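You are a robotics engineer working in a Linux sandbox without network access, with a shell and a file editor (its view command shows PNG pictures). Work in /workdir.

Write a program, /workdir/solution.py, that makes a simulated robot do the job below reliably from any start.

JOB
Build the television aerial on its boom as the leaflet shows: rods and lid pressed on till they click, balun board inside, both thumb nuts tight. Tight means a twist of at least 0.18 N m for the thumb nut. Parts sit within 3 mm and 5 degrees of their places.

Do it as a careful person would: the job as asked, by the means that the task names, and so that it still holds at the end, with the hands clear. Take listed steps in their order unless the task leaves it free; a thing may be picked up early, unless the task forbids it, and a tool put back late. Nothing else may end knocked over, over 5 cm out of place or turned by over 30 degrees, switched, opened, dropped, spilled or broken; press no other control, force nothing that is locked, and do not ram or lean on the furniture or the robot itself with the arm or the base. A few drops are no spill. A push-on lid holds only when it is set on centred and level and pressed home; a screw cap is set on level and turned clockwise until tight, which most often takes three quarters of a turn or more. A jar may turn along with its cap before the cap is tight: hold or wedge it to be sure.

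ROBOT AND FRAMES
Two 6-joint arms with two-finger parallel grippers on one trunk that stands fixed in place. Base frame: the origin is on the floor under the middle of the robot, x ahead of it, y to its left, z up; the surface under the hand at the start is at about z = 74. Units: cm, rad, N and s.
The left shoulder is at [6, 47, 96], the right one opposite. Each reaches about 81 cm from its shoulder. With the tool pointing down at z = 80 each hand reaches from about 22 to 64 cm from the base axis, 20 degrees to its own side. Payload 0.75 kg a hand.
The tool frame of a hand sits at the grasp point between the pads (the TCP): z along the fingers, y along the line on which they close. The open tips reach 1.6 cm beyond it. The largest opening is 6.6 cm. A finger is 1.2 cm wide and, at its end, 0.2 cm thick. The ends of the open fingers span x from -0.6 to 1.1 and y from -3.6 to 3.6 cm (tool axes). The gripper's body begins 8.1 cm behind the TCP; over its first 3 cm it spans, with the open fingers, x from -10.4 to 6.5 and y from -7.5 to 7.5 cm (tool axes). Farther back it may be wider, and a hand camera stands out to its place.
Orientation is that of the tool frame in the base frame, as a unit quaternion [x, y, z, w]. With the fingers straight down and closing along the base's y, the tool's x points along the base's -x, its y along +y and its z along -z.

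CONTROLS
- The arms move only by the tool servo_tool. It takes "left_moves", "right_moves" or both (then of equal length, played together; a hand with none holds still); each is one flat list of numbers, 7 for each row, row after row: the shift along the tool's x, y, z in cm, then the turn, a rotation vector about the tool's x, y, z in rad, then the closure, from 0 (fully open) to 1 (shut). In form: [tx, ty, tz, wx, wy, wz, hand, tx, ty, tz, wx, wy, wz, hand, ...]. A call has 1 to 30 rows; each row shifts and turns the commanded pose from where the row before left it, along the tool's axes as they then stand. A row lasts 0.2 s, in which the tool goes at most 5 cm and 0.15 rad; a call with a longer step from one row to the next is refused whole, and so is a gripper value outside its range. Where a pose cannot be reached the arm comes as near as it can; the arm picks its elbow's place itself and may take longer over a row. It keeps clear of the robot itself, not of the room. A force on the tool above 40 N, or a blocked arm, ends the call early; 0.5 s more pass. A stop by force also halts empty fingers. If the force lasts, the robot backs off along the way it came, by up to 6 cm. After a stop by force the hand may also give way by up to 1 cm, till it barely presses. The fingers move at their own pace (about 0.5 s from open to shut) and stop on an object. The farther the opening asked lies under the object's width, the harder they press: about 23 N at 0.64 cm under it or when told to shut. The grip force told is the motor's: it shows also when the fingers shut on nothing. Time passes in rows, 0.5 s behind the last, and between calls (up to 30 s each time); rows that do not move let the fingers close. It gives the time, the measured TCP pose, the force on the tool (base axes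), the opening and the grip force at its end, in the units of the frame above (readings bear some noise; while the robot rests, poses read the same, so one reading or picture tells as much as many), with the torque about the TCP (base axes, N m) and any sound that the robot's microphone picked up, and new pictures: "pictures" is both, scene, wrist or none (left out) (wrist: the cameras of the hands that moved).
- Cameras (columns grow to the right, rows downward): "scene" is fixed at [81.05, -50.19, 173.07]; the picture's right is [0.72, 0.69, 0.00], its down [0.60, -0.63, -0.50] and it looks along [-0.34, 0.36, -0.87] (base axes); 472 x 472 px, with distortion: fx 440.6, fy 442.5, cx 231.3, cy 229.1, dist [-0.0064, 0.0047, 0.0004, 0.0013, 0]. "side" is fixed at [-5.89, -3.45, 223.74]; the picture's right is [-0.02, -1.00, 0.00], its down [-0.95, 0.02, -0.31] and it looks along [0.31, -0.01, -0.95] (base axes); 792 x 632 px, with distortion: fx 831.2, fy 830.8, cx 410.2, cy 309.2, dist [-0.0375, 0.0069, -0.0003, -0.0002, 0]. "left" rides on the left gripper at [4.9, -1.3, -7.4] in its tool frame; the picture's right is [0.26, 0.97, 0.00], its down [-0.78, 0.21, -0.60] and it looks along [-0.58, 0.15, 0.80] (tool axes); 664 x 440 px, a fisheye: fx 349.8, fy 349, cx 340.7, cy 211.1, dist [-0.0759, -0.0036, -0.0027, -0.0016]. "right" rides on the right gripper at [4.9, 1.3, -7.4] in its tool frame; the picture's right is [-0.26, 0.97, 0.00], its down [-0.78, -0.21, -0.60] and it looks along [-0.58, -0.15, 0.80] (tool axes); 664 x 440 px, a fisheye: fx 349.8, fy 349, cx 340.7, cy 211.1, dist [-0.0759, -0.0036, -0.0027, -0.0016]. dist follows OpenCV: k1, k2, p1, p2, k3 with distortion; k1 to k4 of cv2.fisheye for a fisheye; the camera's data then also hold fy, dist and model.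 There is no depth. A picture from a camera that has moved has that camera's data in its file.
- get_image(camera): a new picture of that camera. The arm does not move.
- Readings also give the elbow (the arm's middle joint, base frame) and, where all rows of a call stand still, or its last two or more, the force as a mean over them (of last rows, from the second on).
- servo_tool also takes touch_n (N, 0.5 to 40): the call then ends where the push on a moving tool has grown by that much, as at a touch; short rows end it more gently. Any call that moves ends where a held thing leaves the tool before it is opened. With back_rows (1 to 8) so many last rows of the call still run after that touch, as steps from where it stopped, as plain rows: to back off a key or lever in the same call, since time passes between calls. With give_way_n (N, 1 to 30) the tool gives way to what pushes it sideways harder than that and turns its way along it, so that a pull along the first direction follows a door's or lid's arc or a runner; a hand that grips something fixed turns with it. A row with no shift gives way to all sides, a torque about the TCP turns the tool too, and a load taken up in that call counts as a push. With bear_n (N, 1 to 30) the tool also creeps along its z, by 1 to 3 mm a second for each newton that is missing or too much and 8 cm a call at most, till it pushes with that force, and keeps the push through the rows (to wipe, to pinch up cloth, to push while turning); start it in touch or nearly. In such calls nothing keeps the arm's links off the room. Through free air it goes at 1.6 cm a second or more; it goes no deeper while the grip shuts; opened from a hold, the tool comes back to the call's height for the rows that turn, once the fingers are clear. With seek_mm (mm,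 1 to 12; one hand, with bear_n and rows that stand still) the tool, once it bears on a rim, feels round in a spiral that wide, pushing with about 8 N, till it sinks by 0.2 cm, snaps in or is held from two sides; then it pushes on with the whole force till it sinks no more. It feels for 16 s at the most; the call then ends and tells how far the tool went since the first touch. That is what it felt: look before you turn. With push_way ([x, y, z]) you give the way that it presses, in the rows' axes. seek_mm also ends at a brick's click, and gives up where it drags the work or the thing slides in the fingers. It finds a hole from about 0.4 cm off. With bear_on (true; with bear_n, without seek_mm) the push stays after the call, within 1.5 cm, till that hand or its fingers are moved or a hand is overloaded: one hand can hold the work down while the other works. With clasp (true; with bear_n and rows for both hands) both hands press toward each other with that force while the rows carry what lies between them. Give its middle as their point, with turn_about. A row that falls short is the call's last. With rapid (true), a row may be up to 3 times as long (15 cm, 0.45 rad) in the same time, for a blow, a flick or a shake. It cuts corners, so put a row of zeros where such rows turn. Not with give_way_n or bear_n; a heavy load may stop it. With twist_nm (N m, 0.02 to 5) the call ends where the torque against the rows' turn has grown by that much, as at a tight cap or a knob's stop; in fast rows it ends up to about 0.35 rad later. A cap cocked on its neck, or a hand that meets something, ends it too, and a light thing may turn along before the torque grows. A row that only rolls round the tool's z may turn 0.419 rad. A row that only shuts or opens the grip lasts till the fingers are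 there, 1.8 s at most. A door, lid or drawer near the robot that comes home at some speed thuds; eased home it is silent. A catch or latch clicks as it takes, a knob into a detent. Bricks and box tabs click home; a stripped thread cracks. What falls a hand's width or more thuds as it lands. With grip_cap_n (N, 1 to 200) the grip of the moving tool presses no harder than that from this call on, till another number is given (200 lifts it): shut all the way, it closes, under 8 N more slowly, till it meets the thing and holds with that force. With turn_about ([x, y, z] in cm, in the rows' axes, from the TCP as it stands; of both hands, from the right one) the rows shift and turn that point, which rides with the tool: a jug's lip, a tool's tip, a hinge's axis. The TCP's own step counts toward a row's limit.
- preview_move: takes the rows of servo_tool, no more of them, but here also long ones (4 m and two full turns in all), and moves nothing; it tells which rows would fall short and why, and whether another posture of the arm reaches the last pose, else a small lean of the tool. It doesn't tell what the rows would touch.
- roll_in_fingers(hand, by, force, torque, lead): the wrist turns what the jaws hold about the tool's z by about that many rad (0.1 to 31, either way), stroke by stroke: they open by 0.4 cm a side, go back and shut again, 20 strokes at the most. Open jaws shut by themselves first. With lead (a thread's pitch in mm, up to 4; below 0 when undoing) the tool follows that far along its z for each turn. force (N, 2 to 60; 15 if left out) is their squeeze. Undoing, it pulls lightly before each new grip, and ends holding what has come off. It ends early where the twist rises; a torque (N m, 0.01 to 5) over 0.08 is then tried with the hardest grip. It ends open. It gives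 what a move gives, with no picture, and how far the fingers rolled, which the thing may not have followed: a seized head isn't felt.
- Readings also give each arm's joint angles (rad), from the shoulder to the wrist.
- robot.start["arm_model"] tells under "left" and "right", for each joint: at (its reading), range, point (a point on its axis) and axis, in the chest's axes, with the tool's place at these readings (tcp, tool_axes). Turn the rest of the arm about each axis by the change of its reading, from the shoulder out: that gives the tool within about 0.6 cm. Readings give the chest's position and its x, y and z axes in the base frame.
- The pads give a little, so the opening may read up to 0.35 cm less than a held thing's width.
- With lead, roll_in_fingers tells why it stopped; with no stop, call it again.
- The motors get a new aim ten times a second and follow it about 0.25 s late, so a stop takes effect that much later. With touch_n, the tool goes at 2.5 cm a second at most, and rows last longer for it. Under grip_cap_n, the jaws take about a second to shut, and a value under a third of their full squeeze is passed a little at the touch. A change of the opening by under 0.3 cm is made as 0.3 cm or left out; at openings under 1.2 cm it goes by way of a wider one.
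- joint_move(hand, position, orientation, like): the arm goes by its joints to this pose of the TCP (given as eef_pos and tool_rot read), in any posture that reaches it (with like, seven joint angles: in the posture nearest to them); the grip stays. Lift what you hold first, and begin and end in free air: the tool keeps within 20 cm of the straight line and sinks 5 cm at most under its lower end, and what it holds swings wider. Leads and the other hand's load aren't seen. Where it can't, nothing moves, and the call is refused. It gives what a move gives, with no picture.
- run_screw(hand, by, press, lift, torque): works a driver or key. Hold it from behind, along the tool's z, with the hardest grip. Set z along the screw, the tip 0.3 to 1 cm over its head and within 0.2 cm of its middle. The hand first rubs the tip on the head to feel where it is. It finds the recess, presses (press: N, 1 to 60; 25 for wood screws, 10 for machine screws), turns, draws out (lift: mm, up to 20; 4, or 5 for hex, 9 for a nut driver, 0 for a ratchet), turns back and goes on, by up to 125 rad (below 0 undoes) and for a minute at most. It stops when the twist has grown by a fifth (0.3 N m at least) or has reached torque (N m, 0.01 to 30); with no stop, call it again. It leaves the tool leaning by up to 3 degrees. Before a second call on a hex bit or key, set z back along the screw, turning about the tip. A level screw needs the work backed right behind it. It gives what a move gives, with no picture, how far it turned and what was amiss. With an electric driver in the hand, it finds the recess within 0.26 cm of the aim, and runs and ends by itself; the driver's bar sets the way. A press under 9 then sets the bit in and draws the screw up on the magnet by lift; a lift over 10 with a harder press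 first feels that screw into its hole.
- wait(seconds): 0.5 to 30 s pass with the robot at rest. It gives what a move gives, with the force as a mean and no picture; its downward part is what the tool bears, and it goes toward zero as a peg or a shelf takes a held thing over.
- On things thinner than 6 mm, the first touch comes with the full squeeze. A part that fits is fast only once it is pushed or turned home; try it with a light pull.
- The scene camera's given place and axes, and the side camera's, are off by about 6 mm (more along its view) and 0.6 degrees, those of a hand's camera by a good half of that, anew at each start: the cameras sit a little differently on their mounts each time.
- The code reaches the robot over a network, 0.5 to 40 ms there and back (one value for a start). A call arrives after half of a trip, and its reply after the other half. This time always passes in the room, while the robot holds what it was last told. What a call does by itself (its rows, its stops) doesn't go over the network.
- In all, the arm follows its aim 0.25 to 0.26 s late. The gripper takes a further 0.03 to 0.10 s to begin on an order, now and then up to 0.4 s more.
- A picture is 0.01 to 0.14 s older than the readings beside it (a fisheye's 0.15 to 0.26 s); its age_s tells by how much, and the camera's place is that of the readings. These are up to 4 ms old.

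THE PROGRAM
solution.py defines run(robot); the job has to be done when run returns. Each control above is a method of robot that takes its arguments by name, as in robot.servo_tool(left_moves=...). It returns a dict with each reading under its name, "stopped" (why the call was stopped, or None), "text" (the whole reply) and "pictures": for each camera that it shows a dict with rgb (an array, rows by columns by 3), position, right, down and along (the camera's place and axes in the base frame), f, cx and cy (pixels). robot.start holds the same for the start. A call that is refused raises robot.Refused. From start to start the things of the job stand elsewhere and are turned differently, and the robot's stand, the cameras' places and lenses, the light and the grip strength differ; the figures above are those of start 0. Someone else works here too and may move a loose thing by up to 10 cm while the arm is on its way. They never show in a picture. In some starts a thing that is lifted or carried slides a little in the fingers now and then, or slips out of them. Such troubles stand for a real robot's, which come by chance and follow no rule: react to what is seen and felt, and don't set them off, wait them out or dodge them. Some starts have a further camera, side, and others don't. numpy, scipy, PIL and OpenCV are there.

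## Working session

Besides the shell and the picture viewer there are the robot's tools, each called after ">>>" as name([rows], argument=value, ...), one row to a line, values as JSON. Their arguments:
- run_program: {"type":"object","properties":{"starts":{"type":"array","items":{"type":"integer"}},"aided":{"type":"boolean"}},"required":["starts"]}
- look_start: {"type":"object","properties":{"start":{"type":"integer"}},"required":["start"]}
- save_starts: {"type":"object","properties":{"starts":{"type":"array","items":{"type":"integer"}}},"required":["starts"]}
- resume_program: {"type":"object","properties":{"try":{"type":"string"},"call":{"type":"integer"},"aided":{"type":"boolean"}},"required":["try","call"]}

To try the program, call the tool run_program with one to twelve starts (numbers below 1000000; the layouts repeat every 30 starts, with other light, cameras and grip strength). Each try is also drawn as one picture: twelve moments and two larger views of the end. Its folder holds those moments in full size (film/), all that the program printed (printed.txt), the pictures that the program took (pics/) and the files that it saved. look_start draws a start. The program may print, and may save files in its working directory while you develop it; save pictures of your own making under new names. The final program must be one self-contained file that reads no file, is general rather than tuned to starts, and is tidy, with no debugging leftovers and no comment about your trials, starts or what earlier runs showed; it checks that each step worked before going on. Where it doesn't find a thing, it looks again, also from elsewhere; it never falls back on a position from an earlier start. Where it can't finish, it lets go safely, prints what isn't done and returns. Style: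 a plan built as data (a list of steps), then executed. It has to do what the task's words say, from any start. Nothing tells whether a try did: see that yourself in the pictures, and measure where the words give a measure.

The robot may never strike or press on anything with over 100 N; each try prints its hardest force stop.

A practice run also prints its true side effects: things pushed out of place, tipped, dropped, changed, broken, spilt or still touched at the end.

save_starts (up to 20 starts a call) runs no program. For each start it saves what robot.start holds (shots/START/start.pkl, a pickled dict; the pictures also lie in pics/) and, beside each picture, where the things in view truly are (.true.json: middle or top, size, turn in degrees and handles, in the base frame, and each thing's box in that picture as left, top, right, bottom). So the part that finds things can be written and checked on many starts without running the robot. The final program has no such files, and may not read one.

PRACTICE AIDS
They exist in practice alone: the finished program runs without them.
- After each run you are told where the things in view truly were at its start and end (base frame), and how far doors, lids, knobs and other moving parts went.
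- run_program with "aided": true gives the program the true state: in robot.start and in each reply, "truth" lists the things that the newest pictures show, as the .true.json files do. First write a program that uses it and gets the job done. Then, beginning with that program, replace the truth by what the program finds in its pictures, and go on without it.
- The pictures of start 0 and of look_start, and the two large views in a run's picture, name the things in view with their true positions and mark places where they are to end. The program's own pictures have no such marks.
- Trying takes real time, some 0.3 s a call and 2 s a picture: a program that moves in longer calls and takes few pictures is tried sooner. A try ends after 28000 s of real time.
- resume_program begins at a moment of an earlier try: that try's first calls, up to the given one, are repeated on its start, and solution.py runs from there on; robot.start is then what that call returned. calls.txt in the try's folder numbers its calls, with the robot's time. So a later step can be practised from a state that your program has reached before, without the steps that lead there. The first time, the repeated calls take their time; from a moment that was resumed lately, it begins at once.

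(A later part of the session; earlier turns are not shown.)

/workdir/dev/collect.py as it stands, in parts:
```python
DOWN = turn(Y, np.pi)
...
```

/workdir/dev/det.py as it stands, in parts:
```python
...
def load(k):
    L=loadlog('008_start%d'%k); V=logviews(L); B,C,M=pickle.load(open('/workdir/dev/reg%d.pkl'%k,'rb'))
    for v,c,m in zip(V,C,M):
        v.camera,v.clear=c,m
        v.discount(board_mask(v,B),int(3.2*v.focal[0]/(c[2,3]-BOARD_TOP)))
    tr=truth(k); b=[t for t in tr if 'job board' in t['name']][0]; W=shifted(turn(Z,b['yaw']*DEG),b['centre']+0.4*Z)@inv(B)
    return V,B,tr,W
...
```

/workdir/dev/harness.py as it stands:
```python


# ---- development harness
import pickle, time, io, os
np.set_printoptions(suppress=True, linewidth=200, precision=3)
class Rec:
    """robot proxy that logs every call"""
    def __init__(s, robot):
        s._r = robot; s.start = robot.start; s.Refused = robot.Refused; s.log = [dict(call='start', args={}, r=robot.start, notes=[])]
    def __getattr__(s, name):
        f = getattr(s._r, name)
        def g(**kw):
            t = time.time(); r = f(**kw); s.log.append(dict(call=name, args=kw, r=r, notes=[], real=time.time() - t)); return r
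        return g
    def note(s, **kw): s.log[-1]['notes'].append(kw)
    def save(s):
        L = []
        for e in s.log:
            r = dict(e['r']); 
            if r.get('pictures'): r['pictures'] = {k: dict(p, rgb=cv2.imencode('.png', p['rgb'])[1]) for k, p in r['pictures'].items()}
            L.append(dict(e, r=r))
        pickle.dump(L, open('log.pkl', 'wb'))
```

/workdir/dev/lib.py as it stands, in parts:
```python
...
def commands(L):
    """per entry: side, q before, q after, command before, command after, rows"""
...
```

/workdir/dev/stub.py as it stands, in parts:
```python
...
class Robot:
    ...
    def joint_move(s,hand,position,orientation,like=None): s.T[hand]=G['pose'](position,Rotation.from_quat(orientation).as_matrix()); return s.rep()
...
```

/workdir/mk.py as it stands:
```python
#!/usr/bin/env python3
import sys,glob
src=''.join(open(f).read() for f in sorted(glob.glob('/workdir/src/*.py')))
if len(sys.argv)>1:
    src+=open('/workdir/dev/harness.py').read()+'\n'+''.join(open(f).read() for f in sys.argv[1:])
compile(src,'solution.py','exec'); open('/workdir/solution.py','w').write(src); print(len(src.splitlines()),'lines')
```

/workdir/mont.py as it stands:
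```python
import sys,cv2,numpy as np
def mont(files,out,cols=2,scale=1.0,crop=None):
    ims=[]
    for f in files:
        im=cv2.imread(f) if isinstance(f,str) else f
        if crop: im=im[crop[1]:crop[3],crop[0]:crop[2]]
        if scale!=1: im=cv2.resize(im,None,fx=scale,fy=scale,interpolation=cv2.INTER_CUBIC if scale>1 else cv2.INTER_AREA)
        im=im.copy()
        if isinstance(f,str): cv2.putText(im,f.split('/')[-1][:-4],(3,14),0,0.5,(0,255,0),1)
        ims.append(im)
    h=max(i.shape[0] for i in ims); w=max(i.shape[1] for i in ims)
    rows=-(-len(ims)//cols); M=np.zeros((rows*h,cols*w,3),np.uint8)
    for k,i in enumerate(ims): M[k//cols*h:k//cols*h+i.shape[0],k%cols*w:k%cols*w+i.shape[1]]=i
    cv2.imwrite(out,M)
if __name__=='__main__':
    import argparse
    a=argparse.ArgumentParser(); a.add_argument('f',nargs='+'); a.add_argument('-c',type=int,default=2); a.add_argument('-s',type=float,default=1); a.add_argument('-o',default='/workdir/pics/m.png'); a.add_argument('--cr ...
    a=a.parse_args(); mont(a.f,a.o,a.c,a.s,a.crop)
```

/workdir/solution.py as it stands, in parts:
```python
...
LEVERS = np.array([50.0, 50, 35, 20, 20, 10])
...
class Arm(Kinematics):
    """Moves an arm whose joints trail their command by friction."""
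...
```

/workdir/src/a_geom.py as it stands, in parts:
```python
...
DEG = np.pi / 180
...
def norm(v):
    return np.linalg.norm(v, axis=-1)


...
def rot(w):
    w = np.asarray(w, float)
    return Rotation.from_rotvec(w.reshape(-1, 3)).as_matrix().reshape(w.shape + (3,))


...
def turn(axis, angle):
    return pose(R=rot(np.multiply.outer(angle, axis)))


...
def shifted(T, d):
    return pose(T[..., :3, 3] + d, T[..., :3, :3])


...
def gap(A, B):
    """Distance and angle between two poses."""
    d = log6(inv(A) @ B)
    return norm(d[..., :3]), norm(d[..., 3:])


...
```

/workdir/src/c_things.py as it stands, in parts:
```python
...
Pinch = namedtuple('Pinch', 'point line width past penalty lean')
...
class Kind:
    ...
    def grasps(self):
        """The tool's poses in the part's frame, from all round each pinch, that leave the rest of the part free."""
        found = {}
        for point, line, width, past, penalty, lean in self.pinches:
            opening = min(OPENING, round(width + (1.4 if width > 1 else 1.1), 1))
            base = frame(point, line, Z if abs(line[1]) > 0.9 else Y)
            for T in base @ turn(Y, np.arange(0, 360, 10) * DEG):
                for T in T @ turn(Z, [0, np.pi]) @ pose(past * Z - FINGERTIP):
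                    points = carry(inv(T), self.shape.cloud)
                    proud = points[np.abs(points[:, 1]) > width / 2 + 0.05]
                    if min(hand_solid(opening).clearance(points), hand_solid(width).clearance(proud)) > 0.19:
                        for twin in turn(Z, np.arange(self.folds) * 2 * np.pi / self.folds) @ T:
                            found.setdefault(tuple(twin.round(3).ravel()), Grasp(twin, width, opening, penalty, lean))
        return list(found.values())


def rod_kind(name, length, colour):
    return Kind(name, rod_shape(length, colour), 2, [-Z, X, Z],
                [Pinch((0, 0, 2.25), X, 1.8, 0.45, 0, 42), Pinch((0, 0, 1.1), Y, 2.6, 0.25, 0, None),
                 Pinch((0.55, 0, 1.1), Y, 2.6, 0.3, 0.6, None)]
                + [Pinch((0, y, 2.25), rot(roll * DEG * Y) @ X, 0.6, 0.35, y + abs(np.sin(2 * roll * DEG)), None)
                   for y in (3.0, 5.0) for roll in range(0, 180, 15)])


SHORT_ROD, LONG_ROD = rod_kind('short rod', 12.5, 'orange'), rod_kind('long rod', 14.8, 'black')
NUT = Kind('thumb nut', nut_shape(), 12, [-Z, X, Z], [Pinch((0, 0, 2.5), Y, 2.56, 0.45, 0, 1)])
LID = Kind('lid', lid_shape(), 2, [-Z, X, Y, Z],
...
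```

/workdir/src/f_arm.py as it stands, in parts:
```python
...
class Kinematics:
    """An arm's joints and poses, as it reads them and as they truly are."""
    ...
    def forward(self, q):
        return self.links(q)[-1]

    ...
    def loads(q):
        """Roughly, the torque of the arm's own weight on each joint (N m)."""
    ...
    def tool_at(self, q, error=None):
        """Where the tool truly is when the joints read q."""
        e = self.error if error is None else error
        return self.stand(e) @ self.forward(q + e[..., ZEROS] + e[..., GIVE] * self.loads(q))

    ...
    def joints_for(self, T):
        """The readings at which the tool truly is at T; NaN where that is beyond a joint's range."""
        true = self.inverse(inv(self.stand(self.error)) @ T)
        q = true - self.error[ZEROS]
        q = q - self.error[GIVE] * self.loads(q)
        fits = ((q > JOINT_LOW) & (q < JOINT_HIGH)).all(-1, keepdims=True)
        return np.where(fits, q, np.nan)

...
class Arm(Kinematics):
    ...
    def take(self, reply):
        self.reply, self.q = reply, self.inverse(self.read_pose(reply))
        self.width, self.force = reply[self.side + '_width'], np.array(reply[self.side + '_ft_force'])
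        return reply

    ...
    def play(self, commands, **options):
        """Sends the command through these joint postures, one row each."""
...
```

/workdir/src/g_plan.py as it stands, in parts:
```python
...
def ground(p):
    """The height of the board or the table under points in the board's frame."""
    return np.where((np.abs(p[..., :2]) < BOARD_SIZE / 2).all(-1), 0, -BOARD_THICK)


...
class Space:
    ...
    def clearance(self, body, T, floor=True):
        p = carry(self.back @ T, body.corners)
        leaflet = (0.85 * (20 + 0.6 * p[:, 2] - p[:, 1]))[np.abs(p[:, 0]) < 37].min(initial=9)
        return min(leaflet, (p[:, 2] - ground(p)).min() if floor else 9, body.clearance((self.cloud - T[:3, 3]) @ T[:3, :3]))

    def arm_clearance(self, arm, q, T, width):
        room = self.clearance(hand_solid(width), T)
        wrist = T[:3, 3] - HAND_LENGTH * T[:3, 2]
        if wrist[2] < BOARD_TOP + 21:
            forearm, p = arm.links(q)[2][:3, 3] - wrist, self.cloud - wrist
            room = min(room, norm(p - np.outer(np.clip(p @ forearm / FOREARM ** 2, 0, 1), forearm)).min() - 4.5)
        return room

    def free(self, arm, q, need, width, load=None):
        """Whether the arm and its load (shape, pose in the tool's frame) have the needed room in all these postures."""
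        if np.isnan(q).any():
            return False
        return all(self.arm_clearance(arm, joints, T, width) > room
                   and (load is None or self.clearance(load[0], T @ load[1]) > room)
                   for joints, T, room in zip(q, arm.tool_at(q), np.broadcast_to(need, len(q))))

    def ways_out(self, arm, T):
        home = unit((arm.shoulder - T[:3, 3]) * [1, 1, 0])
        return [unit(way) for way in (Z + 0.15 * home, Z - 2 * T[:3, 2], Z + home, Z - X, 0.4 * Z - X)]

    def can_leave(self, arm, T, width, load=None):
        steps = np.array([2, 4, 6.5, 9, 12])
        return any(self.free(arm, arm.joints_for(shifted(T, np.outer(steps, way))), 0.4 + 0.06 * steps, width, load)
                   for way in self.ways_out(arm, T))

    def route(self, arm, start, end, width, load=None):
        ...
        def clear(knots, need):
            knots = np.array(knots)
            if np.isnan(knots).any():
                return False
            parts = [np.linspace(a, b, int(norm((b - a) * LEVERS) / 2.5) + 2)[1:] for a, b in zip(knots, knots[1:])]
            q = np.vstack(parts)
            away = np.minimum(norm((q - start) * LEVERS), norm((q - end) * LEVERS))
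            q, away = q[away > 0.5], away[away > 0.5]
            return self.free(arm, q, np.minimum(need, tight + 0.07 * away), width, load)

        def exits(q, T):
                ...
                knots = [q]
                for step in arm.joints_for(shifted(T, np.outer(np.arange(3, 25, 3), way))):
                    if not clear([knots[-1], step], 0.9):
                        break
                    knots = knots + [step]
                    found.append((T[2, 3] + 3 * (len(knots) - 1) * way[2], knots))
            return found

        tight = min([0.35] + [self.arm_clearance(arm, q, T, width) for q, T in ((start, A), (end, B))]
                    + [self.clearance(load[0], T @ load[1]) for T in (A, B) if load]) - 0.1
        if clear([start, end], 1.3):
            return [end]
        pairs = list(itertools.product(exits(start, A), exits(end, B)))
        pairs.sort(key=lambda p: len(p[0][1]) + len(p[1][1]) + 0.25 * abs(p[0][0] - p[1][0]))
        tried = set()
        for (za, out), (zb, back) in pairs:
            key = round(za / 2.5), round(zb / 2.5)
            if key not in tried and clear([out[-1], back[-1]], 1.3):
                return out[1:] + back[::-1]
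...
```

```bash
cd /workdir && cat dev/reg.py dev/reg2.py dev/det.py dev/plantest.py dev/pt.sh dev/why.py
```

```text
exec(open('/workdir/dev/lib.py').read()); exec(open('/workdir/dev/board0.py').read().replace('blue, table = view.suits[:2]\n    gain = (blue - table) * view.clear','gain = (2 * view.suits[0].astype(np.float32) - 1) * view.clear'))
BOARD,BORDER,BOOM=board_shape(),border_shape(),boom_shape()
def seat(arm,views):
    cam=Belief(arm.mount,spread([.2,.2,.4],0.25)); tool=Belief(np.eye(4))
    bl,ro=Shape(finger_blades(6.6)),Shape(finger_roots(6.6))
    s,n=fit([Sight(v,cam,bl,tool) for v in views],(30,18,10,5,3),[Sight(v,cam,ro,tool) for v in views])
    arm.error[SEAT]=log6(inv(arm.mount)@cam.T); arm.doubt[SEAT,SEAT]=cam.covariance+spread(0.02,0.05)
    return s
def register(arm,v,q,B,noise=spread(0.07,0.15),learn=True):
    slope=arm.camera_slope(q); expected=slope@arm.doubt@slope.T+noise
    cam=Belief(arm.camera_at(q),expected); body=Belief(B)
    doubt=np.sqrt(np.trace(expected[3:,3:])+np.trace(expected[:3,:3])/30**2)*350
    if doubt>10: search([Sight(v,cam,BORDER,body),Sight(v,cam,BOOM,body)],cam,most=400,worth=300)
    s,n=fit([Sight(v,cam,BOARD,body),Sight(v,cam,BOOM,body)],(12,8,5,3) if doubt>4 else (6,4,3))
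    d=log6(inv(cam.prior)@cam.T)
    if learn: arm.learn(slope,expected,d,cam.covariance)
    v.camera=cam.T
    return doubt,s,n,d,np.sqrt(np.diag(cam.covariance))
if __name__=='__main__':
  for k in map(int,sys.argv[1:]):
    L=loadlog('008_start%d'%k); V=logviews(L); S=L[0]['r']
    t=time.time(); B=find_board(View(S['pictures']['scene'])); print('board',B[:3,3],np.degrees(np.arctan2(B[1,0],B[0,0])),time.time()-t)
    ims=[]
    for s in('left','right'):
        arm=Kinematics(S,s); W=[v for v in V if v.side==s]
        t=time.time(); print(s,'seat',seat(arm,[v for v in W if v.width>6.5][:4]),arm.error[SEAT],time.time()-t)
        for v in W:
            v.q=arm.inverse(arm.read_pose(v.reply)); v.clear&=~v.silhouette(finger_blades(v.width)+finger_roots(v.width),inv(arm.mount@exp6(arm.error[SEAT])),4)
        for i,v in enumerate(W):
            t=time.time(); doubt,sup,n,d,sd=register(arm,v,v.q,B)
            print('%2d doubt %5.1f'%(i,doubt),sup.round(2),n.round(),'d',d[:3].round(2),(d[3:]/DEG).round(2),'sd',sd[:3].round(2),(sd[3:]/DEG).round(2),'%.2fs'%(time.time()-t))
            ims.append(overlay(v,[(BOARD,B),(BOOM,B)],0.5))
        print(arm.error[STAND][:3],arm.error[3:18]/DEG)
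    mont(ims,'/workdir/pics/m.png',5)
__name__='x'; exec(open('/workdir/dev/reg.py').read())
def register(arm,v,q,B,noise=spread(0.07,0.15),seed=0,nudge=0):
    slope=arm.camera_slope(q); expected=slope@arm.doubt@slope.T+noise
    cam=Belief(arm.camera_at(q),expected); body=Belief(B)
    doubt=np.sqrt(np.trace(expected[3:,3:])+np.trace(expected[:3,:3])/30**2)*350
    if doubt>10: search([Sight(v,cam,BORDER,body),Sight(v,cam,BOOM,body)],cam,most=400,worth=300,seed=seed)
    s,n=fit([Sight(v,cam,BOARD,body),Sight(v,cam,BOOM,body)],(12,8,5,3) if doubt>4 else (6,4,3))
    d=log6(inv(cam.prior)@cam.T)
    arm.learn(slope,expected,d,cam.covariance)
    v.camera=cam.T
    return (2*s-1)@n,d
for k in map(int,sys.argv[1:]):
    L=loadlog('008_start%d'%k); V=logviews(L); S=L[0]['r']
    B=find_board(View(S['pictures']['scene'])); print('board',B[:3,3],np.degrees(np.arctan2(B[1,0],B[0,0])))
    ims=[]; cams=[]
    for s in('left','right'):
        arm=Kinematics(S,s); W=[v for v in V if v.side==s]
        seat(arm,[v for v in W if v.width>6.5][:4])
        for v in W:
            v.q=arm.inverse(arm.read_pose(v.reply)); v.clear&=~v.silhouette(finger_blades(v.width)+finger_roots(v.width),inv(arm.mount@exp6(arm.error[SEAT])),4)
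        e0,d0=arm.error.copy(),arm.doubt.copy(); res=[]; t=time.time()
        for h in range(12):
            arm.error,arm.doubt=e0.copy(),d0.copy(); order=np.roll(np.arange(6),h)[::1 if h<6 else -1]
            sc=sum(register(arm,W[i],W[i].q,B,seed=h)[0] for i in order)
            res.append((sc,arm.error.copy(),arm.doubt.copy()))
        print(s,[int(r[0]) for r in res],'%.1fs'%(time.time()-t))
        _,arm.error,arm.doubt=max(res,key=lambda r:r[0]); arm.doubt=arm.doubt*0.9+0.01*d0
        D=np.array([register(arm,v,v.q,B)[1] for v in W])
        print('  resid rms',np.sqrt((D[6:]**2).mean(0))*[1,1,1,57,57,57], arm.error[:3],arm.error[3:18]/DEG)
        for v in W: ims.append(overlay(v,[(BOARD,B),(BOOM,B)],0.5))
    pickle.dump((B,[v.camera for v in V],[v.clear for v in V]),open('/workdir/dev/reg%d.pkl'%k,'wb'))
    mont(ims,'/workdir/pics/m.png',5)
exec(open('/workdir/dev/lib.py').read())
BOARD,BORDER,BOOM=board_shape(),border_shape(),boom_shape()
class Kind:
    def __init__(self,name,shape,downs,folds,step=7.5):
        self.name,self.shape=name,shape
        self.rests=[]
        for down in downs:
            down=unit(down); ax=np.cross(down,-Z); T=turn(unit(ax) if norm(ax)>1e-6 else Y,angle(down,-Z))
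            c=carry(T,shape.centre); self.rests.append(shifted(T,[-c[0],-c[1],-carry(T,shape.corners)[:,2].min()]))
        self.yaws=[np.arange(0,360/(folds if abs(unit(d)[2])>0.99 else 1),step)*DEG for d in downs]
        self.cores=[]
        for T in self.rests:
            area=np.cumsum(shape.area*np.maximum(shape.normal@T[2,:3]+0.4,0)*~shape.hides(shape.centre+200*T[2,:3],shape.face+0.1*shape.normal)); i=np.searchsorted(area,(np.arange(60)+0.5)/60*area[-1])
            self.cores.append((shape.face[i]-0.1*shape.normal[i],shape.face_colour[i]))
KINDS=[Kind('reflector grid',reflector_shape(),[-Z],1),Kind('dipole',dipole_shape(),[-Z],1),Kind('dipole lid',lid_shape(),[-Z,X,Y],2,15),Kind('balun board',balun_shape(),[-Z,Z],2,15),
  Kind('thumb nut',nut_shape(),[-Z,Z,X],24,15),Kind('short director rod',rod_shape(12.5,'orange'),[-Z,Z,X],2),Kind('long director rod',rod_shape(14.8,'black'),[-Z,Z,X],2)]
CELL=0.4
def ground(p):
    "board frame"
    return np.where((np.abs(p[...,:2])<BOARD_SIZE/2).all(-1),0,-BOARD_THICK)
class Scan:
    def __init__(self,views,B,low,high):
        self.views,self.B=views,B
        self.grid=np.stack(np.meshgrid(np.arange(low[0],high[0],CELL),np.arange(low[1],high[1],CELL),[0.0],indexing='ij'),-1)[:,:,0]
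        self.grid[...,2]=ground(self.grid); self.index={}
    def layer(self,colour,level,masks):
        if level not in self.index:
            p=(self.grid+level*CELL*Z).reshape(-1,3)
            self.index[level]=[np.ravel_multi_index(v.index(v.pixels(carry(inv(v.camera)@self.B,p))),v.clear.shape) for v in self.views]
        seen=[m.take(i) for m,i in zip(masks,self.index[level])]
        gain=sum(s*(2*v.suits[colour].take(i).astype(np.float32)-1) for v,s,i in zip(self.views,seen,self.index[level]))
        return (gain/(sum(seen)+0.3)).reshape(self.grid.shape[:2]).astype(np.float32)
    def candidates(self,kind,masks,places,each):
        pad=int(kind.shape.radius/CELL)+2; n,m=self.grid.shape[:2]; layers={}; scores=[]; poses=[]
        for rest,yaws,(core,colours) in zip(kind.rests,kind.yaws,kind.cores):
            for T in turn(Z,yaws)@rest:
                total=np.zeros((n,m),np.float32)
                for (i,j,k),c in zip(np.round(carry(T,core)/CELL).astype(int).tolist(),colours):
                    if (c,k) not in layers: layers[c,k]=np.pad(self.layer(c,k,masks),pad)
                    total+=layers[c,k][pad+i:pad+i+n,pad+j:pad+j+m]
                scores.append(total/len(core)); poses.append(T)
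        scores=np.array(scores); best=scores.max(0); out=[]; poses=np.array(poses)
        for _ in range(places):
            at=np.unravel_index(best.argmax(),best.shape)
            if best[at]<-0.1: break
            near=norm(self.grid[...,:2]-self.grid[at][:2])<2.8; best[near]=-1
            local=scores[:,near]; top=local.max(1); group=[]
            for _ in range(each):
                k=top.argmax()
                if top[k]<-0.5 or top[k]<scores[:,at[0],at[1]].max()-0.3: break
                group.append((top[k],self.B@shifted(poses[k],self.grid[near][local[k].argmax()])))
                top[gap(poses,poses[k])[1]<25*DEG]=-1
            out.append(group)
        return out
def refine(kind,T,views,B,known):
    c=carry(inv(B)@T,kind.shape.corners); h=ground(c); flat=h.min()==h.max()
    A=adjoint(inv(T)@pose(carry(T,kind.shape.centre)))
    body=Belief(T,A@(spread([.4,.4,.1],[1,1,5]) if flat else spread([.4,.4,.4],[8,8,5]))@A.T)
    near=[v for v in views if v.usable(v.pixels(carry(inv(v.camera)@T,kind.shape.face[::7]))).mean()>0.3]
    near=sorted(near,key=lambda v:norm(v.camera[:3,3]-T[:3,3]))[:4]
    if not near: return T,0,0,0
    S=[Sight(v,Belief(v.camera),kind.shape,body) for v in near]; C=[Sight(v,Belief(v.camera),sh,Belief(P)) for v in near for sh,P in known]
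    if not flat: search(S,body,count=60,most=100,worth=30)
    s,n=fit(S,(6,4,3),C)
    fill=[]
    for x in S:
        p=carry(relative(x),kind.shape.face); uv=x.view.pixels(p); ok=in_sight(x,p,C); r,cc=x.view.index(uv[ok]); fill.append(x.view.suits[kind.shape.face_colour[ok],r,cc].astype(float))
    return body.T,s@n/max(n.sum(),1e-6),n.sum(),np.concatenate(fill).mean()
def board_mask(v,B):
    h,w=v.clear.shape; r=v.rays(np.stack(np.meshgrid(np.arange(0,w,2),np.arange(0,h,2)),-1)); T=inv(B)@v.camera; d=r@T[:3,:3].T
    p=T[:3,3]-d*T[2,3]/np.minimum(d[:,2:],-1e-3)
    return cv2.resize((np.abs(p[:,:2])<BOARD_SIZE/2).all(1).reshape(-(-h//2),-1).astype(np.uint8),(w,h))>0
def load(k):
    L=loadlog('008_start%d'%k); V=logviews(L); B,C,M=pickle.load(open('/workdir/dev/reg%d.pkl'%k,'rb'))
    for v,c,m in zip(V,C,M):
        v.camera,v.clear=c,m
        v.discount(board_mask(v,B),int(3.2*v.focal[0]/(c[2,3]-BOARD_TOP)))
    tr=truth(k); b=[t for t in tr if 'job board' in t['name']][0]; W=shifted(turn(Z,b['yaw']*DEG),b['centre']+0.4*Z)@inv(B)
    return V,B,tr,W
if __name__=='__main__':
  for k in map(int,sys.argv[1:]):
    V,B,tr,W=load(k); V=[v for v in V if not v.wild]; t0=time.time()
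    scan=Scan(V,B,(-57,-29),(57,29)); known=[(BOOM,B)]; masks=[v.clear&~v.silhouette(BOOM.pieces,inv(v.camera)@B,2) for v in V]
    for kind in KINDS:
        T=[t for t in tr if t['name']==kind.name]; count=4 if 'rod' in kind.name else 2 if 'nut' in kind.name else 1; found=[]
        for group in scan.candidates(kind,masks,count+3,8):
            R=[(sc,)+refine(kind,P,V,B,known) for sc,P in group]; R.sort(key=lambda r:-(r[2]+r[4])); sc,P,s,n,fill=R[0]
            c=carry(W@P,kind.shape.centre); t=min(T,key=lambda t:norm(c-t['centre'])); z=(W@P)[:3,2]; tilt=np.degrees(angle(z,Z)); d=z if 30<tilt<150 else (W@P)[:3,0]
            if s>0.3 or sc>0.3: print('%-18s sc %.2f sup %.2f n %3d fill %.2f | 2nd %.2f | err'%(kind.name,sc,s,n,fill,R[1][2]+R[1][4]-s-fill if len(R)>1 else -1),(c-t['centre']).round(2),'tilt %d/%d yaw %d/%d'%(tilt,t['tilt'],np.degrees(np.arctan2(d[1],d[0])),t['yaw']))
            found.append((s+fill,P))
        for _,P in sorted(found,key=lambda f:-f[0])[:count]:
            known.append((kind.shape,P)); masks=[m&~v.silhouette(kind.shape.pieces,inv(v.camera)@P,1) for v,m in zip(V,masks)]
    print('time',time.time()-t0)
    mont([overlay(v,known[1:],1.0) for v in V[0::2]],'/workdir/pics/m.png',3)
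exec(open('/workdir/dev/lib.py').read())
NAME={'reflector grid':REFLECTOR,'dipole':DIPOLE,'dipole lid':LID,'balun board':BALUN,'thumb nut':NUT,'short director rod':SHORT_ROD,'long director rod':LONG_ROD}
def layout(k):
    tr=truth(k); b=[t for t in tr if 'job board' in t['name']][0]; B=shifted(turn(Z,b['yaw']*DEG),b['centre']+0.4*Z); parts=[]
    for t in tr:
        if t['name'] not in NAME: continue
        kind=NAME[t['name']]; tilt=t['tilt']; yaw=t['yaw']*DEG
        if 45<tilt<135:
            if kind is NUT: yaw+=np.pi
            elif 'rod' in kind.name and tilt==90: yaw+=3.5*DEG
            R=turn(Z,yaw)@turn(Y,np.pi/2)
        else: R=turn(Z,yaw)@turn(Y,np.pi*(tilt>135))
        c=np.array(t['centre']); T=shifted(R,c-carry(R,kind.shape.centre)); T=raised(T,max(0,-(lambda p:(p[:,2]-ground(p)).min())(carry(inv(B)@T,kind.shape.corners))))
        parts.append([kind,T,False])
    return B,parts
def steps():
    return [(SHORT_ROD,[(x,0,BOOM_TOP-1.4) for x in HOLES[:4]]),(LONG_ROD,[(x,0,BOOM_TOP-1.4) for x in HOLES[4:]]),(DIPOLE,[(12.5,0,7.4)]),(NUT,[(17,0,9.16)]),(BALUN,[(12.5,0,9.1)]),(LID,[(12.5,0,9.47)]),(REFLECTOR,[(21.4,0,3.4)]),(NUT,[(25.7,0,9.3)])]
if __name__=='__main__':
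  t=time.time(); print([(k.name,len(k.grasps),len(k.shape.cloud)) for k in KINDS],time.time()-t)
  show=lambda hops:','.join(h.arm.side[0].upper()+'%d'%round(angle((h.source@h.grasp.T)[:3,2],-Z)/DEG/10)+'%d'%round(angle((h.target@h.grasp.T)[:3,2],-Z)/DEG/10) for h in hops)
  for k in map(int,sys.argv[1:]):
    B,parts=layout(k); S=loadstart(k); arms=[Kinematics(S,s) for s in('left','right')]; out=''; t0=time.time(); n=0
    sp=lambda but=None,more=[]: Space(B,[(BOOM,B)]+[(p[0].shape,p[1]) for p in parts if p is not but]+more)
    ST=steps(); built=lambda i:[(kd.shape,B@pose(p)) for kd,ps in ST[:i] for p in ps]
    for p in sorted(parts,key=lambda p:-abs(carry(inv(B),p[1][:3,3])[1])):
        i=max(j for j,s in enumerate(ST) if s[0] is p[0]); kind=p[0]; rest=[(o[0].shape,o[1]) for o in parts if any(s[0] is o[0] for s in ST[i+1:])]
        future=Space(B,[(BOOM,B)]+built(i+(len(ST[i][1])>1))+rest); gs=Space(B,[(BOOM,B)]+built(i)); goals=[(B@pose(g),gs) for g in ST[i][1]]
        r=plan_hops(arms,kind,[(p[1],future)],goals,future)
        if r is not None and r.cost<11.5*len(r.hops)+3: continue
        r2=plan_harder(arms,kind,[(p[1],sp(p))],goals,sp(p,built(i+(len(ST[i][1])>1))))
        if r2 is None: out+=' [%s%s stuck %s]'%(kind.name[:3],p[1][:2,3].round(),r is None)
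        elif len(r2.hops)>1 and (r is None or r2.cost<r.cost-3): out+=' [%s %s]'%(kind.name[:3],show(r2.hops[:1])); p[1]=r2.hops[0].target; n+=1
    out+=' %.0fs'%(time.time()-t0)
    for kind,places in ST:
        goals=[B@pose(p) for p in places]; out+=' |'+kind.name[:3]
        while goals:
            src=[p for p in parts if p[0] is kind and not p[2]]; t=time.time(); s=sp()
            r=plan_harder(arms,kind,[(p[1],sp(p)) for p in src],[(g,s) for g in goals],s) if src else None
            if r is None: out+=' FAIL%s'%[p[1][:2,3].round().tolist() for p in src]; break
            i,hops,_=r; n+=len(hops); out+=' '+show(hops)+('(%.0fs)'%(time.time()-t) if time.time()-t>2 else '')
            src[i][1:]=hops[-1].target,True; goals=[g for g in goals if gap(g,hops[-1].target)[0]>0.1]
    print(k,'hops',n,'%.0fs'%(time.time()-t0),out,flush=True)
export OMP_NUM_THREADS=1; cd /workdir; (python3 dev/plantest.py $(seq 0 14) > /tmp/a.txt &  python3 dev/plantest.py $(seq 15 29) > /tmp/b.txt; wait); cat /tmp/a.txt /tmp/b.txt | python3 -c "
import sys,re
for l in sys.stdin:
    if 'hops' in l: print(l.split('|')[0][:150], re.findall(r'\|(\w+)[^|]*(FAIL[^|]*)',l))"
__name__='x'; exec(open('/workdir/dev/plantest.py').read())
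import collections
def why(kind,P,sp,arms):
    out={}
    for arm in arms:
        why=collections.Counter(); near=-9
        TT=P@np.array([g.T for g in kind.grasps]); ok=np.isfinite(strain(arm,TT))&(angle(TT[:,:3,2],-Z)<MOST_LEAN)
        for g,T in zip([g for g,o in zip(kind.grasps,ok) if o],TT[ok]):
            q=arm.joints_for(T); h=hand_solid(g.opening); c=carry(sp.back@T,h.corners)
            if (c[:,2]-ground(c)).min()<0.2: why['gnd']+=1; continue
            if sp.clearance(h,T)<0.2:
                d=h.depths((sp.cloud-T[:3,3])@T[:3,:3]); why['p%d'%d.min(0).argmin() if d.min()<0.2 else 'leaflet']+=1; near=max(near,sp.clearance(h,T)); continue
            if sp.arm_clearance(arm,q,T,g.opening)<0.2: why['forearm']+=1; continue
            if not sp.can_leave(arm,T@pose(-2.5*Z),g.opening): why['leave']+=1; continue
            if not sp.can_leave(arm,T,g.width,(kind.shape,inv(g.T))): why['leave2']+=1; continue
            why['ok']+=1
        if why: out[arm.side[0]]=dict(why,near=round(float(near),1))
    return out
for a in sys.argv[1:]:
    k,x,y=map(int,a.split(',')); B,parts=layout(k); S=loadstart(k); arms=[Kinematics(S,s) for s in('left','right')]
    p=min(parts,key=lambda p:norm(p[1][:2,3]-[x,y])); kind,P=p[:2]
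    sp=Space(B,[(BOOM,B)]+[(o[0].shape,o[1]) for o in parts if o is not p])
    print(k,kind.name,carry(inv(B)@P,kind.shape.centre).round(1),'up',P[:3,2].round(1),'rod',P[:2,1].round(1),why(kind,P,sp,arms))
```

View /workdir/start0/pics/000_scene.png

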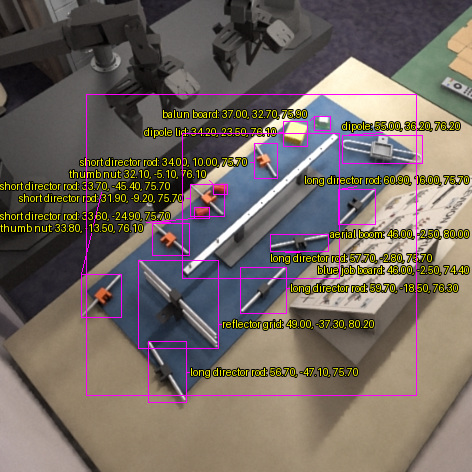

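```bash
cd /workdir && python3 - <<'E'
import re
s=open('src/g_plan.py').read()
s=s.replace("""        return min(leaflet, (p[:, 2] - ground(p)).min() if floor else 9, body.clearance((self.cloud - T[:3, 3]) @ T[:3, :3]))
""","""        above = (p[:, 2] - ground(p)).min() + 0.15 if floor else 9
        return min(leaflet, above, body.clearance((self.cloud - T[:3, 3]) @ T[:3, :3]))
""")
s=s.replace('''    def free(self, arm, q, need, width, load=None):
        """Whether the arm and its load (shape, pose in the tool's frame) have the needed room in all these postures."""
        if np.isnan(q).any():
            return False
        return all(self.arm_clearance(arm, joints, T, width) > room
                   and (load is None or self.clearance(load[0], T @ load[1]) > room)
                   for joints, T, room in zip(q, arm.tool_at(q), np.broadcast_to(need, len(q))))
''','''    def rooms(self, arm, q, T, width, load):
        """The room around the arm, and around its load (shape, pose in the tool's frame)."""
        return np.array([self.arm_clearance(arm, q, T, width), self.clearance(load[0], T @ load[1]) if load else 9])

    def free(self, arm, q, need, width, load=None):
        """Whether the arm and its load have the needed room in all these postures."""
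        return not np.isnan(q).any() and all((self.rooms(arm, joints, T, width, load) > room).all() for joints, T, room
                                             in zip(q, arm.tool_at(q), np.broadcast_to(need, (len(q), 2))))
''')
s=s.replace('''        steps = np.array([2, 4, 6.5, 9, 12])
        return any(self.free(arm, arm.joints_for(shifted(T, np.outer(steps, way))), 0.4 + 0.06 * steps, width, load)
                   for way in self.ways_out(arm, T))
''','''        steps = np.array([[1], [2], [4], [6.5], [9], [12]])
        need = np.minimum(self.rooms(arm, arm.joints_for(T), T, width, load), 0.35) + 0.07 * (steps - 1.2)
        return any(self.free(arm, arm.joints_for(shifted(T, steps * way)), need, width, load) for way in self.ways_out(arm, T))
''')
s=s.replace('''            away = np.minimum(norm((q - start) * LEVERS), norm((q - end) * LEVERS))
            q, away = q[away > 0.5], away[away > 0.5]
            return self.free(arm, q, np.minimum(need, tight + 0.07 * away), width, load)
''','''            for at, T, room in tight:
                far, turned = gap(arm.tool_at(q), T)
                need = np.minimum(need, room + 0.07 * (far + 10 * turned - 1.7)[:, None])
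            return self.free(arm, q, need, width, load)
''').replace("for at, T, room in tight","for T, room in tight")
s=s.replace('''        tight = min([0.35] + [self.arm_clearance(arm, q, T, width) for q, T in ((start, A), (end, B))]
                    + [self.clearance(load[0], T @ load[1]) for T in (A, B) if load]) - 0.1
''','''        tight = [(T, np.minimum(self.rooms(arm, q, T, width, load), 0.35)) for q, T in ((start, A), (end, B))]
''')
open('src/g_plan.py','w').write(s)
s=open('src/c_things.py').read()
s=s.replace("rot(roll * DEG * Y) @ X, 0.6, 0.35, y","rot(roll * DEG * Y) @ X, 0.6, 0.28, y")
s=s.replace("(1.4 if width > 1 else 1.1)","(1.4 if width > 1 else 0.9)")
s=s.replace("[Pinch((0, 0, 2.5), Y, 2.56, 0.45, 0, 1)]","[Pinch((0, 0, 2.5), Y, 2.56, 0.45, 0, 1), Pinch((0, 0, 2.5), Y, 2.56, 0.25, 2.5, None)]")
open('src/c_things.py','w').write(s)
E
python3 -c "
import pickle;S=pickle.load(open('shots/0/start.pkl','rb'));print(S['arm_model']['left']['range'],S['arm_model']['left']['at']);print(S.keys())"
export OMP_NUM_THREADS=1; (bash dev/pt.sh > /tmp/pt.txt 2>&1 &) ; sleep 1; grep -o '"name": "aerial boom[^}]*' shots/0/pics/000_scene.true.json | head -2; python3 - <<'E'
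import json
for t in json.load(open('/workdir/shots/0/pics/000_scene.true.json'))['things'][:3]: print(t)
print(json.load(open('/workdir/shots/0/pics/000_scene.true.json')).keys())
E
```

```text
[[-3.05433, 3.05433], [-1.81514, 1.22173], [0.0, 0.0], [0.03491, 3.10669], [-3.05433, 3.05433], [-1.8326, 2.19911], [-3.05433, 3.05433]] [1.06133, 0.33912, 0.0, 1.12434, 0.00052, 1.701, 1.05767]
dict_keys(['stopped', 'text', 't', 'left_eef_pos', 'left_tool_rot', 'left_ft_force', 'left_wrist_torque', 'left_width', 'left_grip_force', 'left_joint angles', 'left_elbow', 'right_eef_pos', 'right_tool_rot', 'right_ft_force', 'right_wrist_torque', 'right_width', 'right_grip_force', 'right_joint angles', 'right_elbow', 'chest position', 'chest axes', 'pictures', 'arm_model'])
"name": "aerial boom", "centre": [46.0, -2.5, 80.0], "size": [55.2, 8.0, 10.5], "yaw": -90.0, "tilt": 0, "foot_top_z": [74.8, 85.3], "box": [182, 133, 339, 278]
{'name': 'dipole', 'centre': [55.0, 36.2, 76.2], 'size': [8.2, 22.6, 2.8], 'yaw': 119.0, 'tilt': 0, 'foot_top_z': [74.8, 77.6], 'box': [342, 135, 422, 163]}
{'name': 'balun board', 'centre': [37.0, 32.7, 75.9], 'size': [3.5, 4.3, 2.2], 'yaw': 122.0, 'tilt': 0, 'foot_top_z': [74.8, 77.0], 'box': [314, 116, 330, 130]}
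{'name': 'reflector grid', 'centre': [49.0, -37.3, 80.2], 'size': [6.7, 24.0, 10.9], 'yaw': -90.0, 'tilt': 0, 'foot_top_z': [74.8, 85.7], 'box': [138, 260, 218, 348]}
dict_keys(['time_s', 'things'])
```

```bash
cd /workdir && export OMP_NUM_THREADS=1 && cat > /tmp/lag.py <<'E'
exec(open('/workdir/dev/lib.py').read())
R=[]
for k in (0,3,6,7):
    L=pickle.load(open('/workdir/runs/008_start%d/log.pkl'%k,'rb'))
    for c in commands(L):
        c['k']=k; R.append(c)
for j in range(6):
    print('joint',j)
    for grp in ((0,),(3,),(6,),(7,),(0,3,6,7)):
        A=[];b=[]
        for c in R:
            if c['k'] not in grp or not 0<c['n']<=2: continue
            d=c['q'][j]-c['q0'][j]
            if abs(d)<0.0008: continue
            ld=Kinematics.loads(c['q'])[j]
            A.append([1,ld,np.sign(d),np.sign(d)*abs(ld)]); b.append(1000*(c['q'][j]-c['c'][j]))
        A=np.array(A);b=np.array(b)
        if len(b)<5: continue
        x=np.linalg.solve(A.T@A+np.diag([.01,.01,.01,.5]),A.T@b); print(' ',grp,len(b),x.round(1),'rms %.1f'%np.std(A@x-b),'load %.1f..%.1f'%(A[:,1].min(),A[:,1].max()))
E
python3 /tmp/lag.py
```

```text
joint 0
  (0,) 12 [ 0.2  0.  -3.5  0. ] rms 4.1 load 0.0..0.0
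  (3,) 20 [-0.9  0.  -4.8  0. ] rms 2.8 load 0.0..0.0
  (6,) 17 [-1.4  0.  -3.8  0. ] rms 3.1 load 0.0..0.0
  (7,) 14 [ 0.8  0.  -3.8  0. ] rms 2.4 load 0.0..0.0
  (0, 3, 6, 7) 63 [-0.5  0.  -4.1  0. ] rms 3.2 load 0.0..0.0
joint 1
  (0,) 28 [-28.1   6.7 -34.1   3.2] rms 7.1 load 5.2..8.5
  (3,) 32 [ -0.8   3.  -14.7   1. ] rms 7.3 load 3.9..8.8
  (6,) 26 [-2.8  3.1 -8.7 -0.5] rms 5.2 load 5.0..8.4
  (7,) 26 [18.7  0.2 12.1 -3. ] rms 4.6 load 4.6..8.9
  (0, 3, 6, 7) 112 [ -3.    3.3 -10.9   0.2] rms 7.0 load 3.9..8.9
joint 2
  (0,) 35 [ 43.5  -9.8 -18.1   4.1] rms 7.0 load 3.0..3.5
  (3,) 34 [  8.2   1.3 -10.1   2. ] rms 8.6 load 2.8..3.6
  (6,) 28 [ 69.  -17.5 -27.2   7.3] rms 6.8 load 3.1..3.5
  (7,) 33 [-11.    6.8  -7.3   0.2] rms 4.6 load 2.9..3.6
  (0, 3, 6, 7) 130 [ 21.6  -3.  -12.6   2.4] rms 7.3 load 2.8..3.6
joint 3
  (0,) 35 [-1.  11.3 -0.5 -2.2] rms 4.1 load -0.4..0.4
  (3,) 34 [-2.2  9.1 -0.   0.1] rms 5.1 load -0.4..0.4
  (6,) 33 [ 2.3 14.1 -0.5 -1.7] rms 5.4 load -0.4..0.4
  (7,) 29 [-1.9  9.6 -0.8  0.6] rms 3.3 load -0.4..0.4
  (0, 3, 6, 7) 131 [-0.7 10.6  0.1 -3.8] rms 4.9 load -0.4..0.4
joint 4
  (0,) 35 [-1.5  5.2 -1.4 -1.4] rms 5.5 load -0.3..0.2
  (3,) 35 [-1.3 20.8  1.1 -1.1] rms 4.7 load -0.2..0.3
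  (6,) 29 [ 1.1 13.5  0.9  3.4] rms 2.9 load -0.2..0.3
  (7,) 31 [-0.5  4.8 -0.6 -2.3] rms 3.6 load -0.2..0.3
  (0, 3, 6, 7) 130 [-0.6 13.8 -0.2  1.4] rms 4.7 load -0.3..0.3
joint 5
  (0,) 32 [ 0.4  0.  -2.5  0. ] rms 4.3 load 0.0..0.0
  (3,) 30 [ 3.3  0.  -2.   0. ] rms 5.1 load 0.0..0.0
  (6,) 29 [-3.9  0.  -1.8  0. ] rms 7.3 load 0.0..0.0
  (7,) 34 [ 0.   0.  -2.7  0. ] rms 5.3 load 0.0..0.0
  (0, 3, 6, 7) 125 [-0.   0.  -2.3  0. ] rms 6.1 load 0.0..0.0
```

```bash
cd /workdir && export OMP_NUM_THREADS=1 && cat > /tmp/lag2.py <<'E'
exec(open('/workdir/dev/lib.py').read())
np.set_printoptions(precision=0,formatter={'float':lambda x:'%4.0f'%x})
L=pickle.load(open('/workdir/runs/008_start6/log.pkl','rb'))
for c in commands(L)[2:34]:
    print('%2d'%c['n'],'dc',np.clip(1000*(c['c']-c['c0']),-99,99),'dq',np.clip(1000*(c['q']-c['q0']),-99,99),'lag',1000*(c['q']-c['c']),'F',np.array(c['F']))
print(L[5]['r']['text'])
E
python3 /tmp/lag2.py
```

```text
10 dc [  99   99  -99   99   99   -9] dq [  99   99  -99   99   99   -4] lag [  -2   12   12   -2    4    9] F [  -6    4   -2]
11 dc [ -99  -99   99  -75  -88   99] dq [ -99  -99   99  -72  -88   99] lag [   3   23   -3    1    3    0] F [   4   -1    0]
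 1 dc [   9   -9  -19   14    4   14] dq [   2   -0   -2    6    1   11] lag [  -4   32   13   -7    1   -2] F [   0    1   -3]
 1 dc [  -0  -11   -2    2    1   -9] dq [  -0  -10   -2    7    1   -2] lag [  -4   33   14   -2    0    4] F [   0    0   -1]
 1 dc [   0   -4   -1  -10    0    0] dq [   0   -9   -0   -5   -4    0] lag [  -4   28   15    3   -4    4] F [   2   -0   -1]
19 dc [  24   99  -99  -99  -99   99] dq [  21   99  -99  -99  -99   99] lag [  -7   17    5    4   -0  -12] F [   4   -1    1]
30 dc [  99   99  -99  -99   99  -99] dq [  99   99  -99  -99   99  -99] lag [  -4    6   26    4   -5   14] F [  -7    6   -4]
 5 dc [  44  -11   99  -10  -68  -99] dq [  45   17   94  -13  -67  -99] lag [  -3   34   11    1   -4    2] F [   8   -6    2]
 1 dc [ -10  -10  -12   -7    1  -13] dq [  -0   -6  -20   -6    3  -13] lag [   7   38    4    2   -1    2] F [   6   -6    1]
 1 dc [  -2   -5    6    4    1    5] dq [   0    0   -2   -0    6   -2] lag [   8   43   -4   -2    3   -6] F [   6   -5    1]
 1 dc [  -2   -3    9    1    2    3] dq [  -5   -8   13    6   -3    3] lag [   6   39    0    2   -1   -7] F [   7   -6    2]
12 dc [ -99  -99   99   -2  -99  -99] dq [ -99  -99   99    3  -99  -99] lag [   4   11    0    7   -2   -9] F [  -0    0    0]
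30 dc [  -7   99  -99   99   49   99] dq [  -6   99  -99   99   55   99] lag [   5   13   16   -6    3   -8] F [  -6    4   -2]
 4 dc [  -0   18   99   63  -99   99] dq [  -0   19   99   64  -99   99] lag [   6   13    3   -5    0    9] F [   2   -1    2]
 1 dc [  -1    0   -7    4   -2   -5] dq [   0   -1    3    1   -3   -1] lag [   6   12   12   -8   -1   12] F [  -4    2   -0]
 1 dc [  -1    0   -4    3    0   -4] dq [  -1    2   -3    9    4  -13] lag [   6   14   13   -2    4    3] F [  -2    1    1]
 1 dc [   0  -25   -1  -12    0   19] dq [   0   -2    1  -12   -3    9] lag [   6   37   16   -2   -0   -7] F [   2   -1   -2]
30 dc [  99  -99   99  -99  -99  -99] dq [  99  -99   99  -99  -99  -99] lag [  -6   35   -0    5    7   11] F [   4   -4    1]
14 dc [  72   50   99  -99  -99  -99] dq [  74   24   99  -99  -99  -99] lag [  -4    9    1   11    1  -12] F [   1   -1    1]
30 dc [ -99  -39  -99   99   99   99] dq [ -99  -41  -99   99   99   99] lag [   3    8   22   -2   -2  -12] F [  -5    2   -1]
18 dc [ -99   99   99   99   99   99] dq [ -99   99   88   99   99   99] lag [   3    4    8   -5    1    0] F [   1    0    1]
 1 dc [  10    5  -13    1   -0   16] dq [   2    3    2   -1   -5    7] lag [  -4    3   23   -6   -4   -8] F [  -4    1    1]
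 1 dc [   0    2   -6    1   -2  -12] dq [   1    6   -7    3    3    2] lag [  -4    6   22   -5    0    7] F [  -5    1    1]
 1 dc [  -0  -34   -1   -0    1   -3] dq [  -1   -7   -4    2   -1   -5] lag [  -5   33   19   -3   -2    5] F [  -0    1   -2]
30 dc [  99  -94  -99  -99  -99  -99] dq [  99  -98  -99  -99  -99  -99] lag [  -6   28   13    5    3   11] F [   2   -2   -1]
19 dc [  99   99   99  -99  -99  -99] dq [  99   99   99  -99  -99  -99] lag [  -5    8    9  -11   -1   16] F [   1   -0    2]
30 dc [ -99  -49  -99   99   99   99] dq [ -99  -49  -99   99   99   99] lag [  -0    8   24    6   -2  -21] F [  -5    3   -1]
18 dc [ -99   99   99   99   43   99] dq [ -99   99   99   99   46   99] lag [   2    7   10    0    1   -4] F [   2   -0    2]
 1 dc [   8    0  -12    0   -1   -4] dq [   0    1   -1   -2   -4   -2] lag [  -6    8   21   -2   -1   -3] F [  -3    1    1]
 1 dc [   1  -27   -0   -3    2    8] dq [   1   -0   -1   -2    0    6] lag [  -6   36   20   -1   -3   -5] F [   0    1   -3]
 1 dc [   0   -1   11   -1    1    4] dq [  -1   -4    1   -1    3    5] lag [  -7   33   10   -1   -1   -3] F [   1    0   -2]
 7 dc [  56   61  -58   -9  -24   58] dq [  63   37  -67  -14  -22   65] lag [  -0    9    1   -6    2    3] F [   1   -1    1]
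taken
```

```bash
cd /workdir && export OMP_NUM_THREADS=1 && cat > dev/exp2.py <<'E'
def run(robot):
    robot = Rec(robot); a = Arm(robot, 'right'); DOWN = turn(Y, np.pi)
    def jm(q, **kw):
        T = a.forward(q); a.take(robot.joint_move(hand=a.side, position=T[:3, 3].tolist(), orientation=Rotation.from_matrix(T[:3, :3]).as_quat().tolist(), **kw)); a.command = q
    jm(a.joints_for(shifted(DOWN, [40, -20, 95])))
    for _ in range(5): a.play([a.command])
    for _ in range(2): a.take(robot.wait(seconds=0.5))
    jm(a.command + 0.001); jm(a.q, like=a.reply['right_joint angles'])
    for j in (4, 5, 1, 2):
        for s in [1] * 5 + [-1] * 8: a.play([a.command + s * (0.003 if j > 3 else 0.005) * np.eye(6)[j]])
    robot.save()
E
./mk.py dev/exp2.py
```

```text
1054 lines
```

>>> run_program(starts=[0])

```text
start 0: the program ran to its end; ended at 47 s after 62 calls; force stops 0; side effects: none; picture: runs/009_start0/film.png
truly, at the start (base frame, cm): dipole middle [55.0, 36.2, 76.2], turned 119.0 degrees; balun board middle [37.0, 32.7, 75.9], turned 122.0 degrees; reflector grid middle [49.0, -37.3, 80.2], turned -90.0 degrees; short director rod middle [34.0, 10.0, 75.7], turned 65.0 degrees; short director rod middle [31.9, -9.2, 75.7], turned -96.0 degrees; short director rod middle [33.6, -24.9, 75.7], turned 88.0 degrees; short director rod middle [33.7, -45.4, 75.7], turned -176.0 degrees; long director rod middle [60.9, 16.0, 75.7], turned -5.0 degrees; long director rod middle [57.7, -2.8, 75.7], turned 143.0 degrees; long director rod middle [59.7, -18.5, 76.3], turned 0.0 degrees; long director rod middle [56.7, -47.1, 75.7], turned 77.0 degrees; dipole lid middle [34.2, 23.5, 76.1], turned 21.0 degrees; thumb nut middle [32.1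, -5.1, 76.1], turned -141.0 degrees; thumb nut middle [33.8, -13.5, 76.1], turned 64.0 degrees; aerial boom middle [46.0, -2.5, 80.0], turned -90.0 degrees; blue job board middle [46.0, -2.5, 74.4], turned -90.0 degrees
truly, at the end (base frame, cm): dipole middle [55.0, 36.2, 76.2], turned 119.0 degrees; balun board middle [37.0, 32.7, 75.9], turned 122.0 degrees; reflector grid middle [49.0, -37.3, 80.2], turned -90.0 degrees; short director rod middle [34.0, 10.0, 75.7], turned 65.0 degrees; short director rod middle [31.9, -9.2, 75.7], turned -96.0 degrees; short director rod middle [33.6, -24.9, 75.7], turned 88.0 degrees; short director rod middle [33.7, -45.4, 75.7], turned -176.0 degrees; long director rod middle [60.9, 16.0, 75.7], turned -5.0 degrees; long director rod middle [57.7, -2.8, 75.7], turned 143.0 degrees; long director rod middle [59.7, -18.5, 76.3], turned 0.0 degrees; long director rod middle [56.7, -47.1, 75.7], turned 77.0 degrees; dipole lid middle [34.2, 23.5, 76.1], turned 21.0 degrees; thumb nut middle [32.1, -5.1, 76.1], turned -141.0 degrees; thumb nut middle [33.8, -13.5, 76.1], turned 64.0 degrees; aerial boom middle [46.0, -2.5, 80.0], turned -90.0 degrees; blue job board middle [46.0, -2.5, 74.4], turned -90.0 degrees
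```

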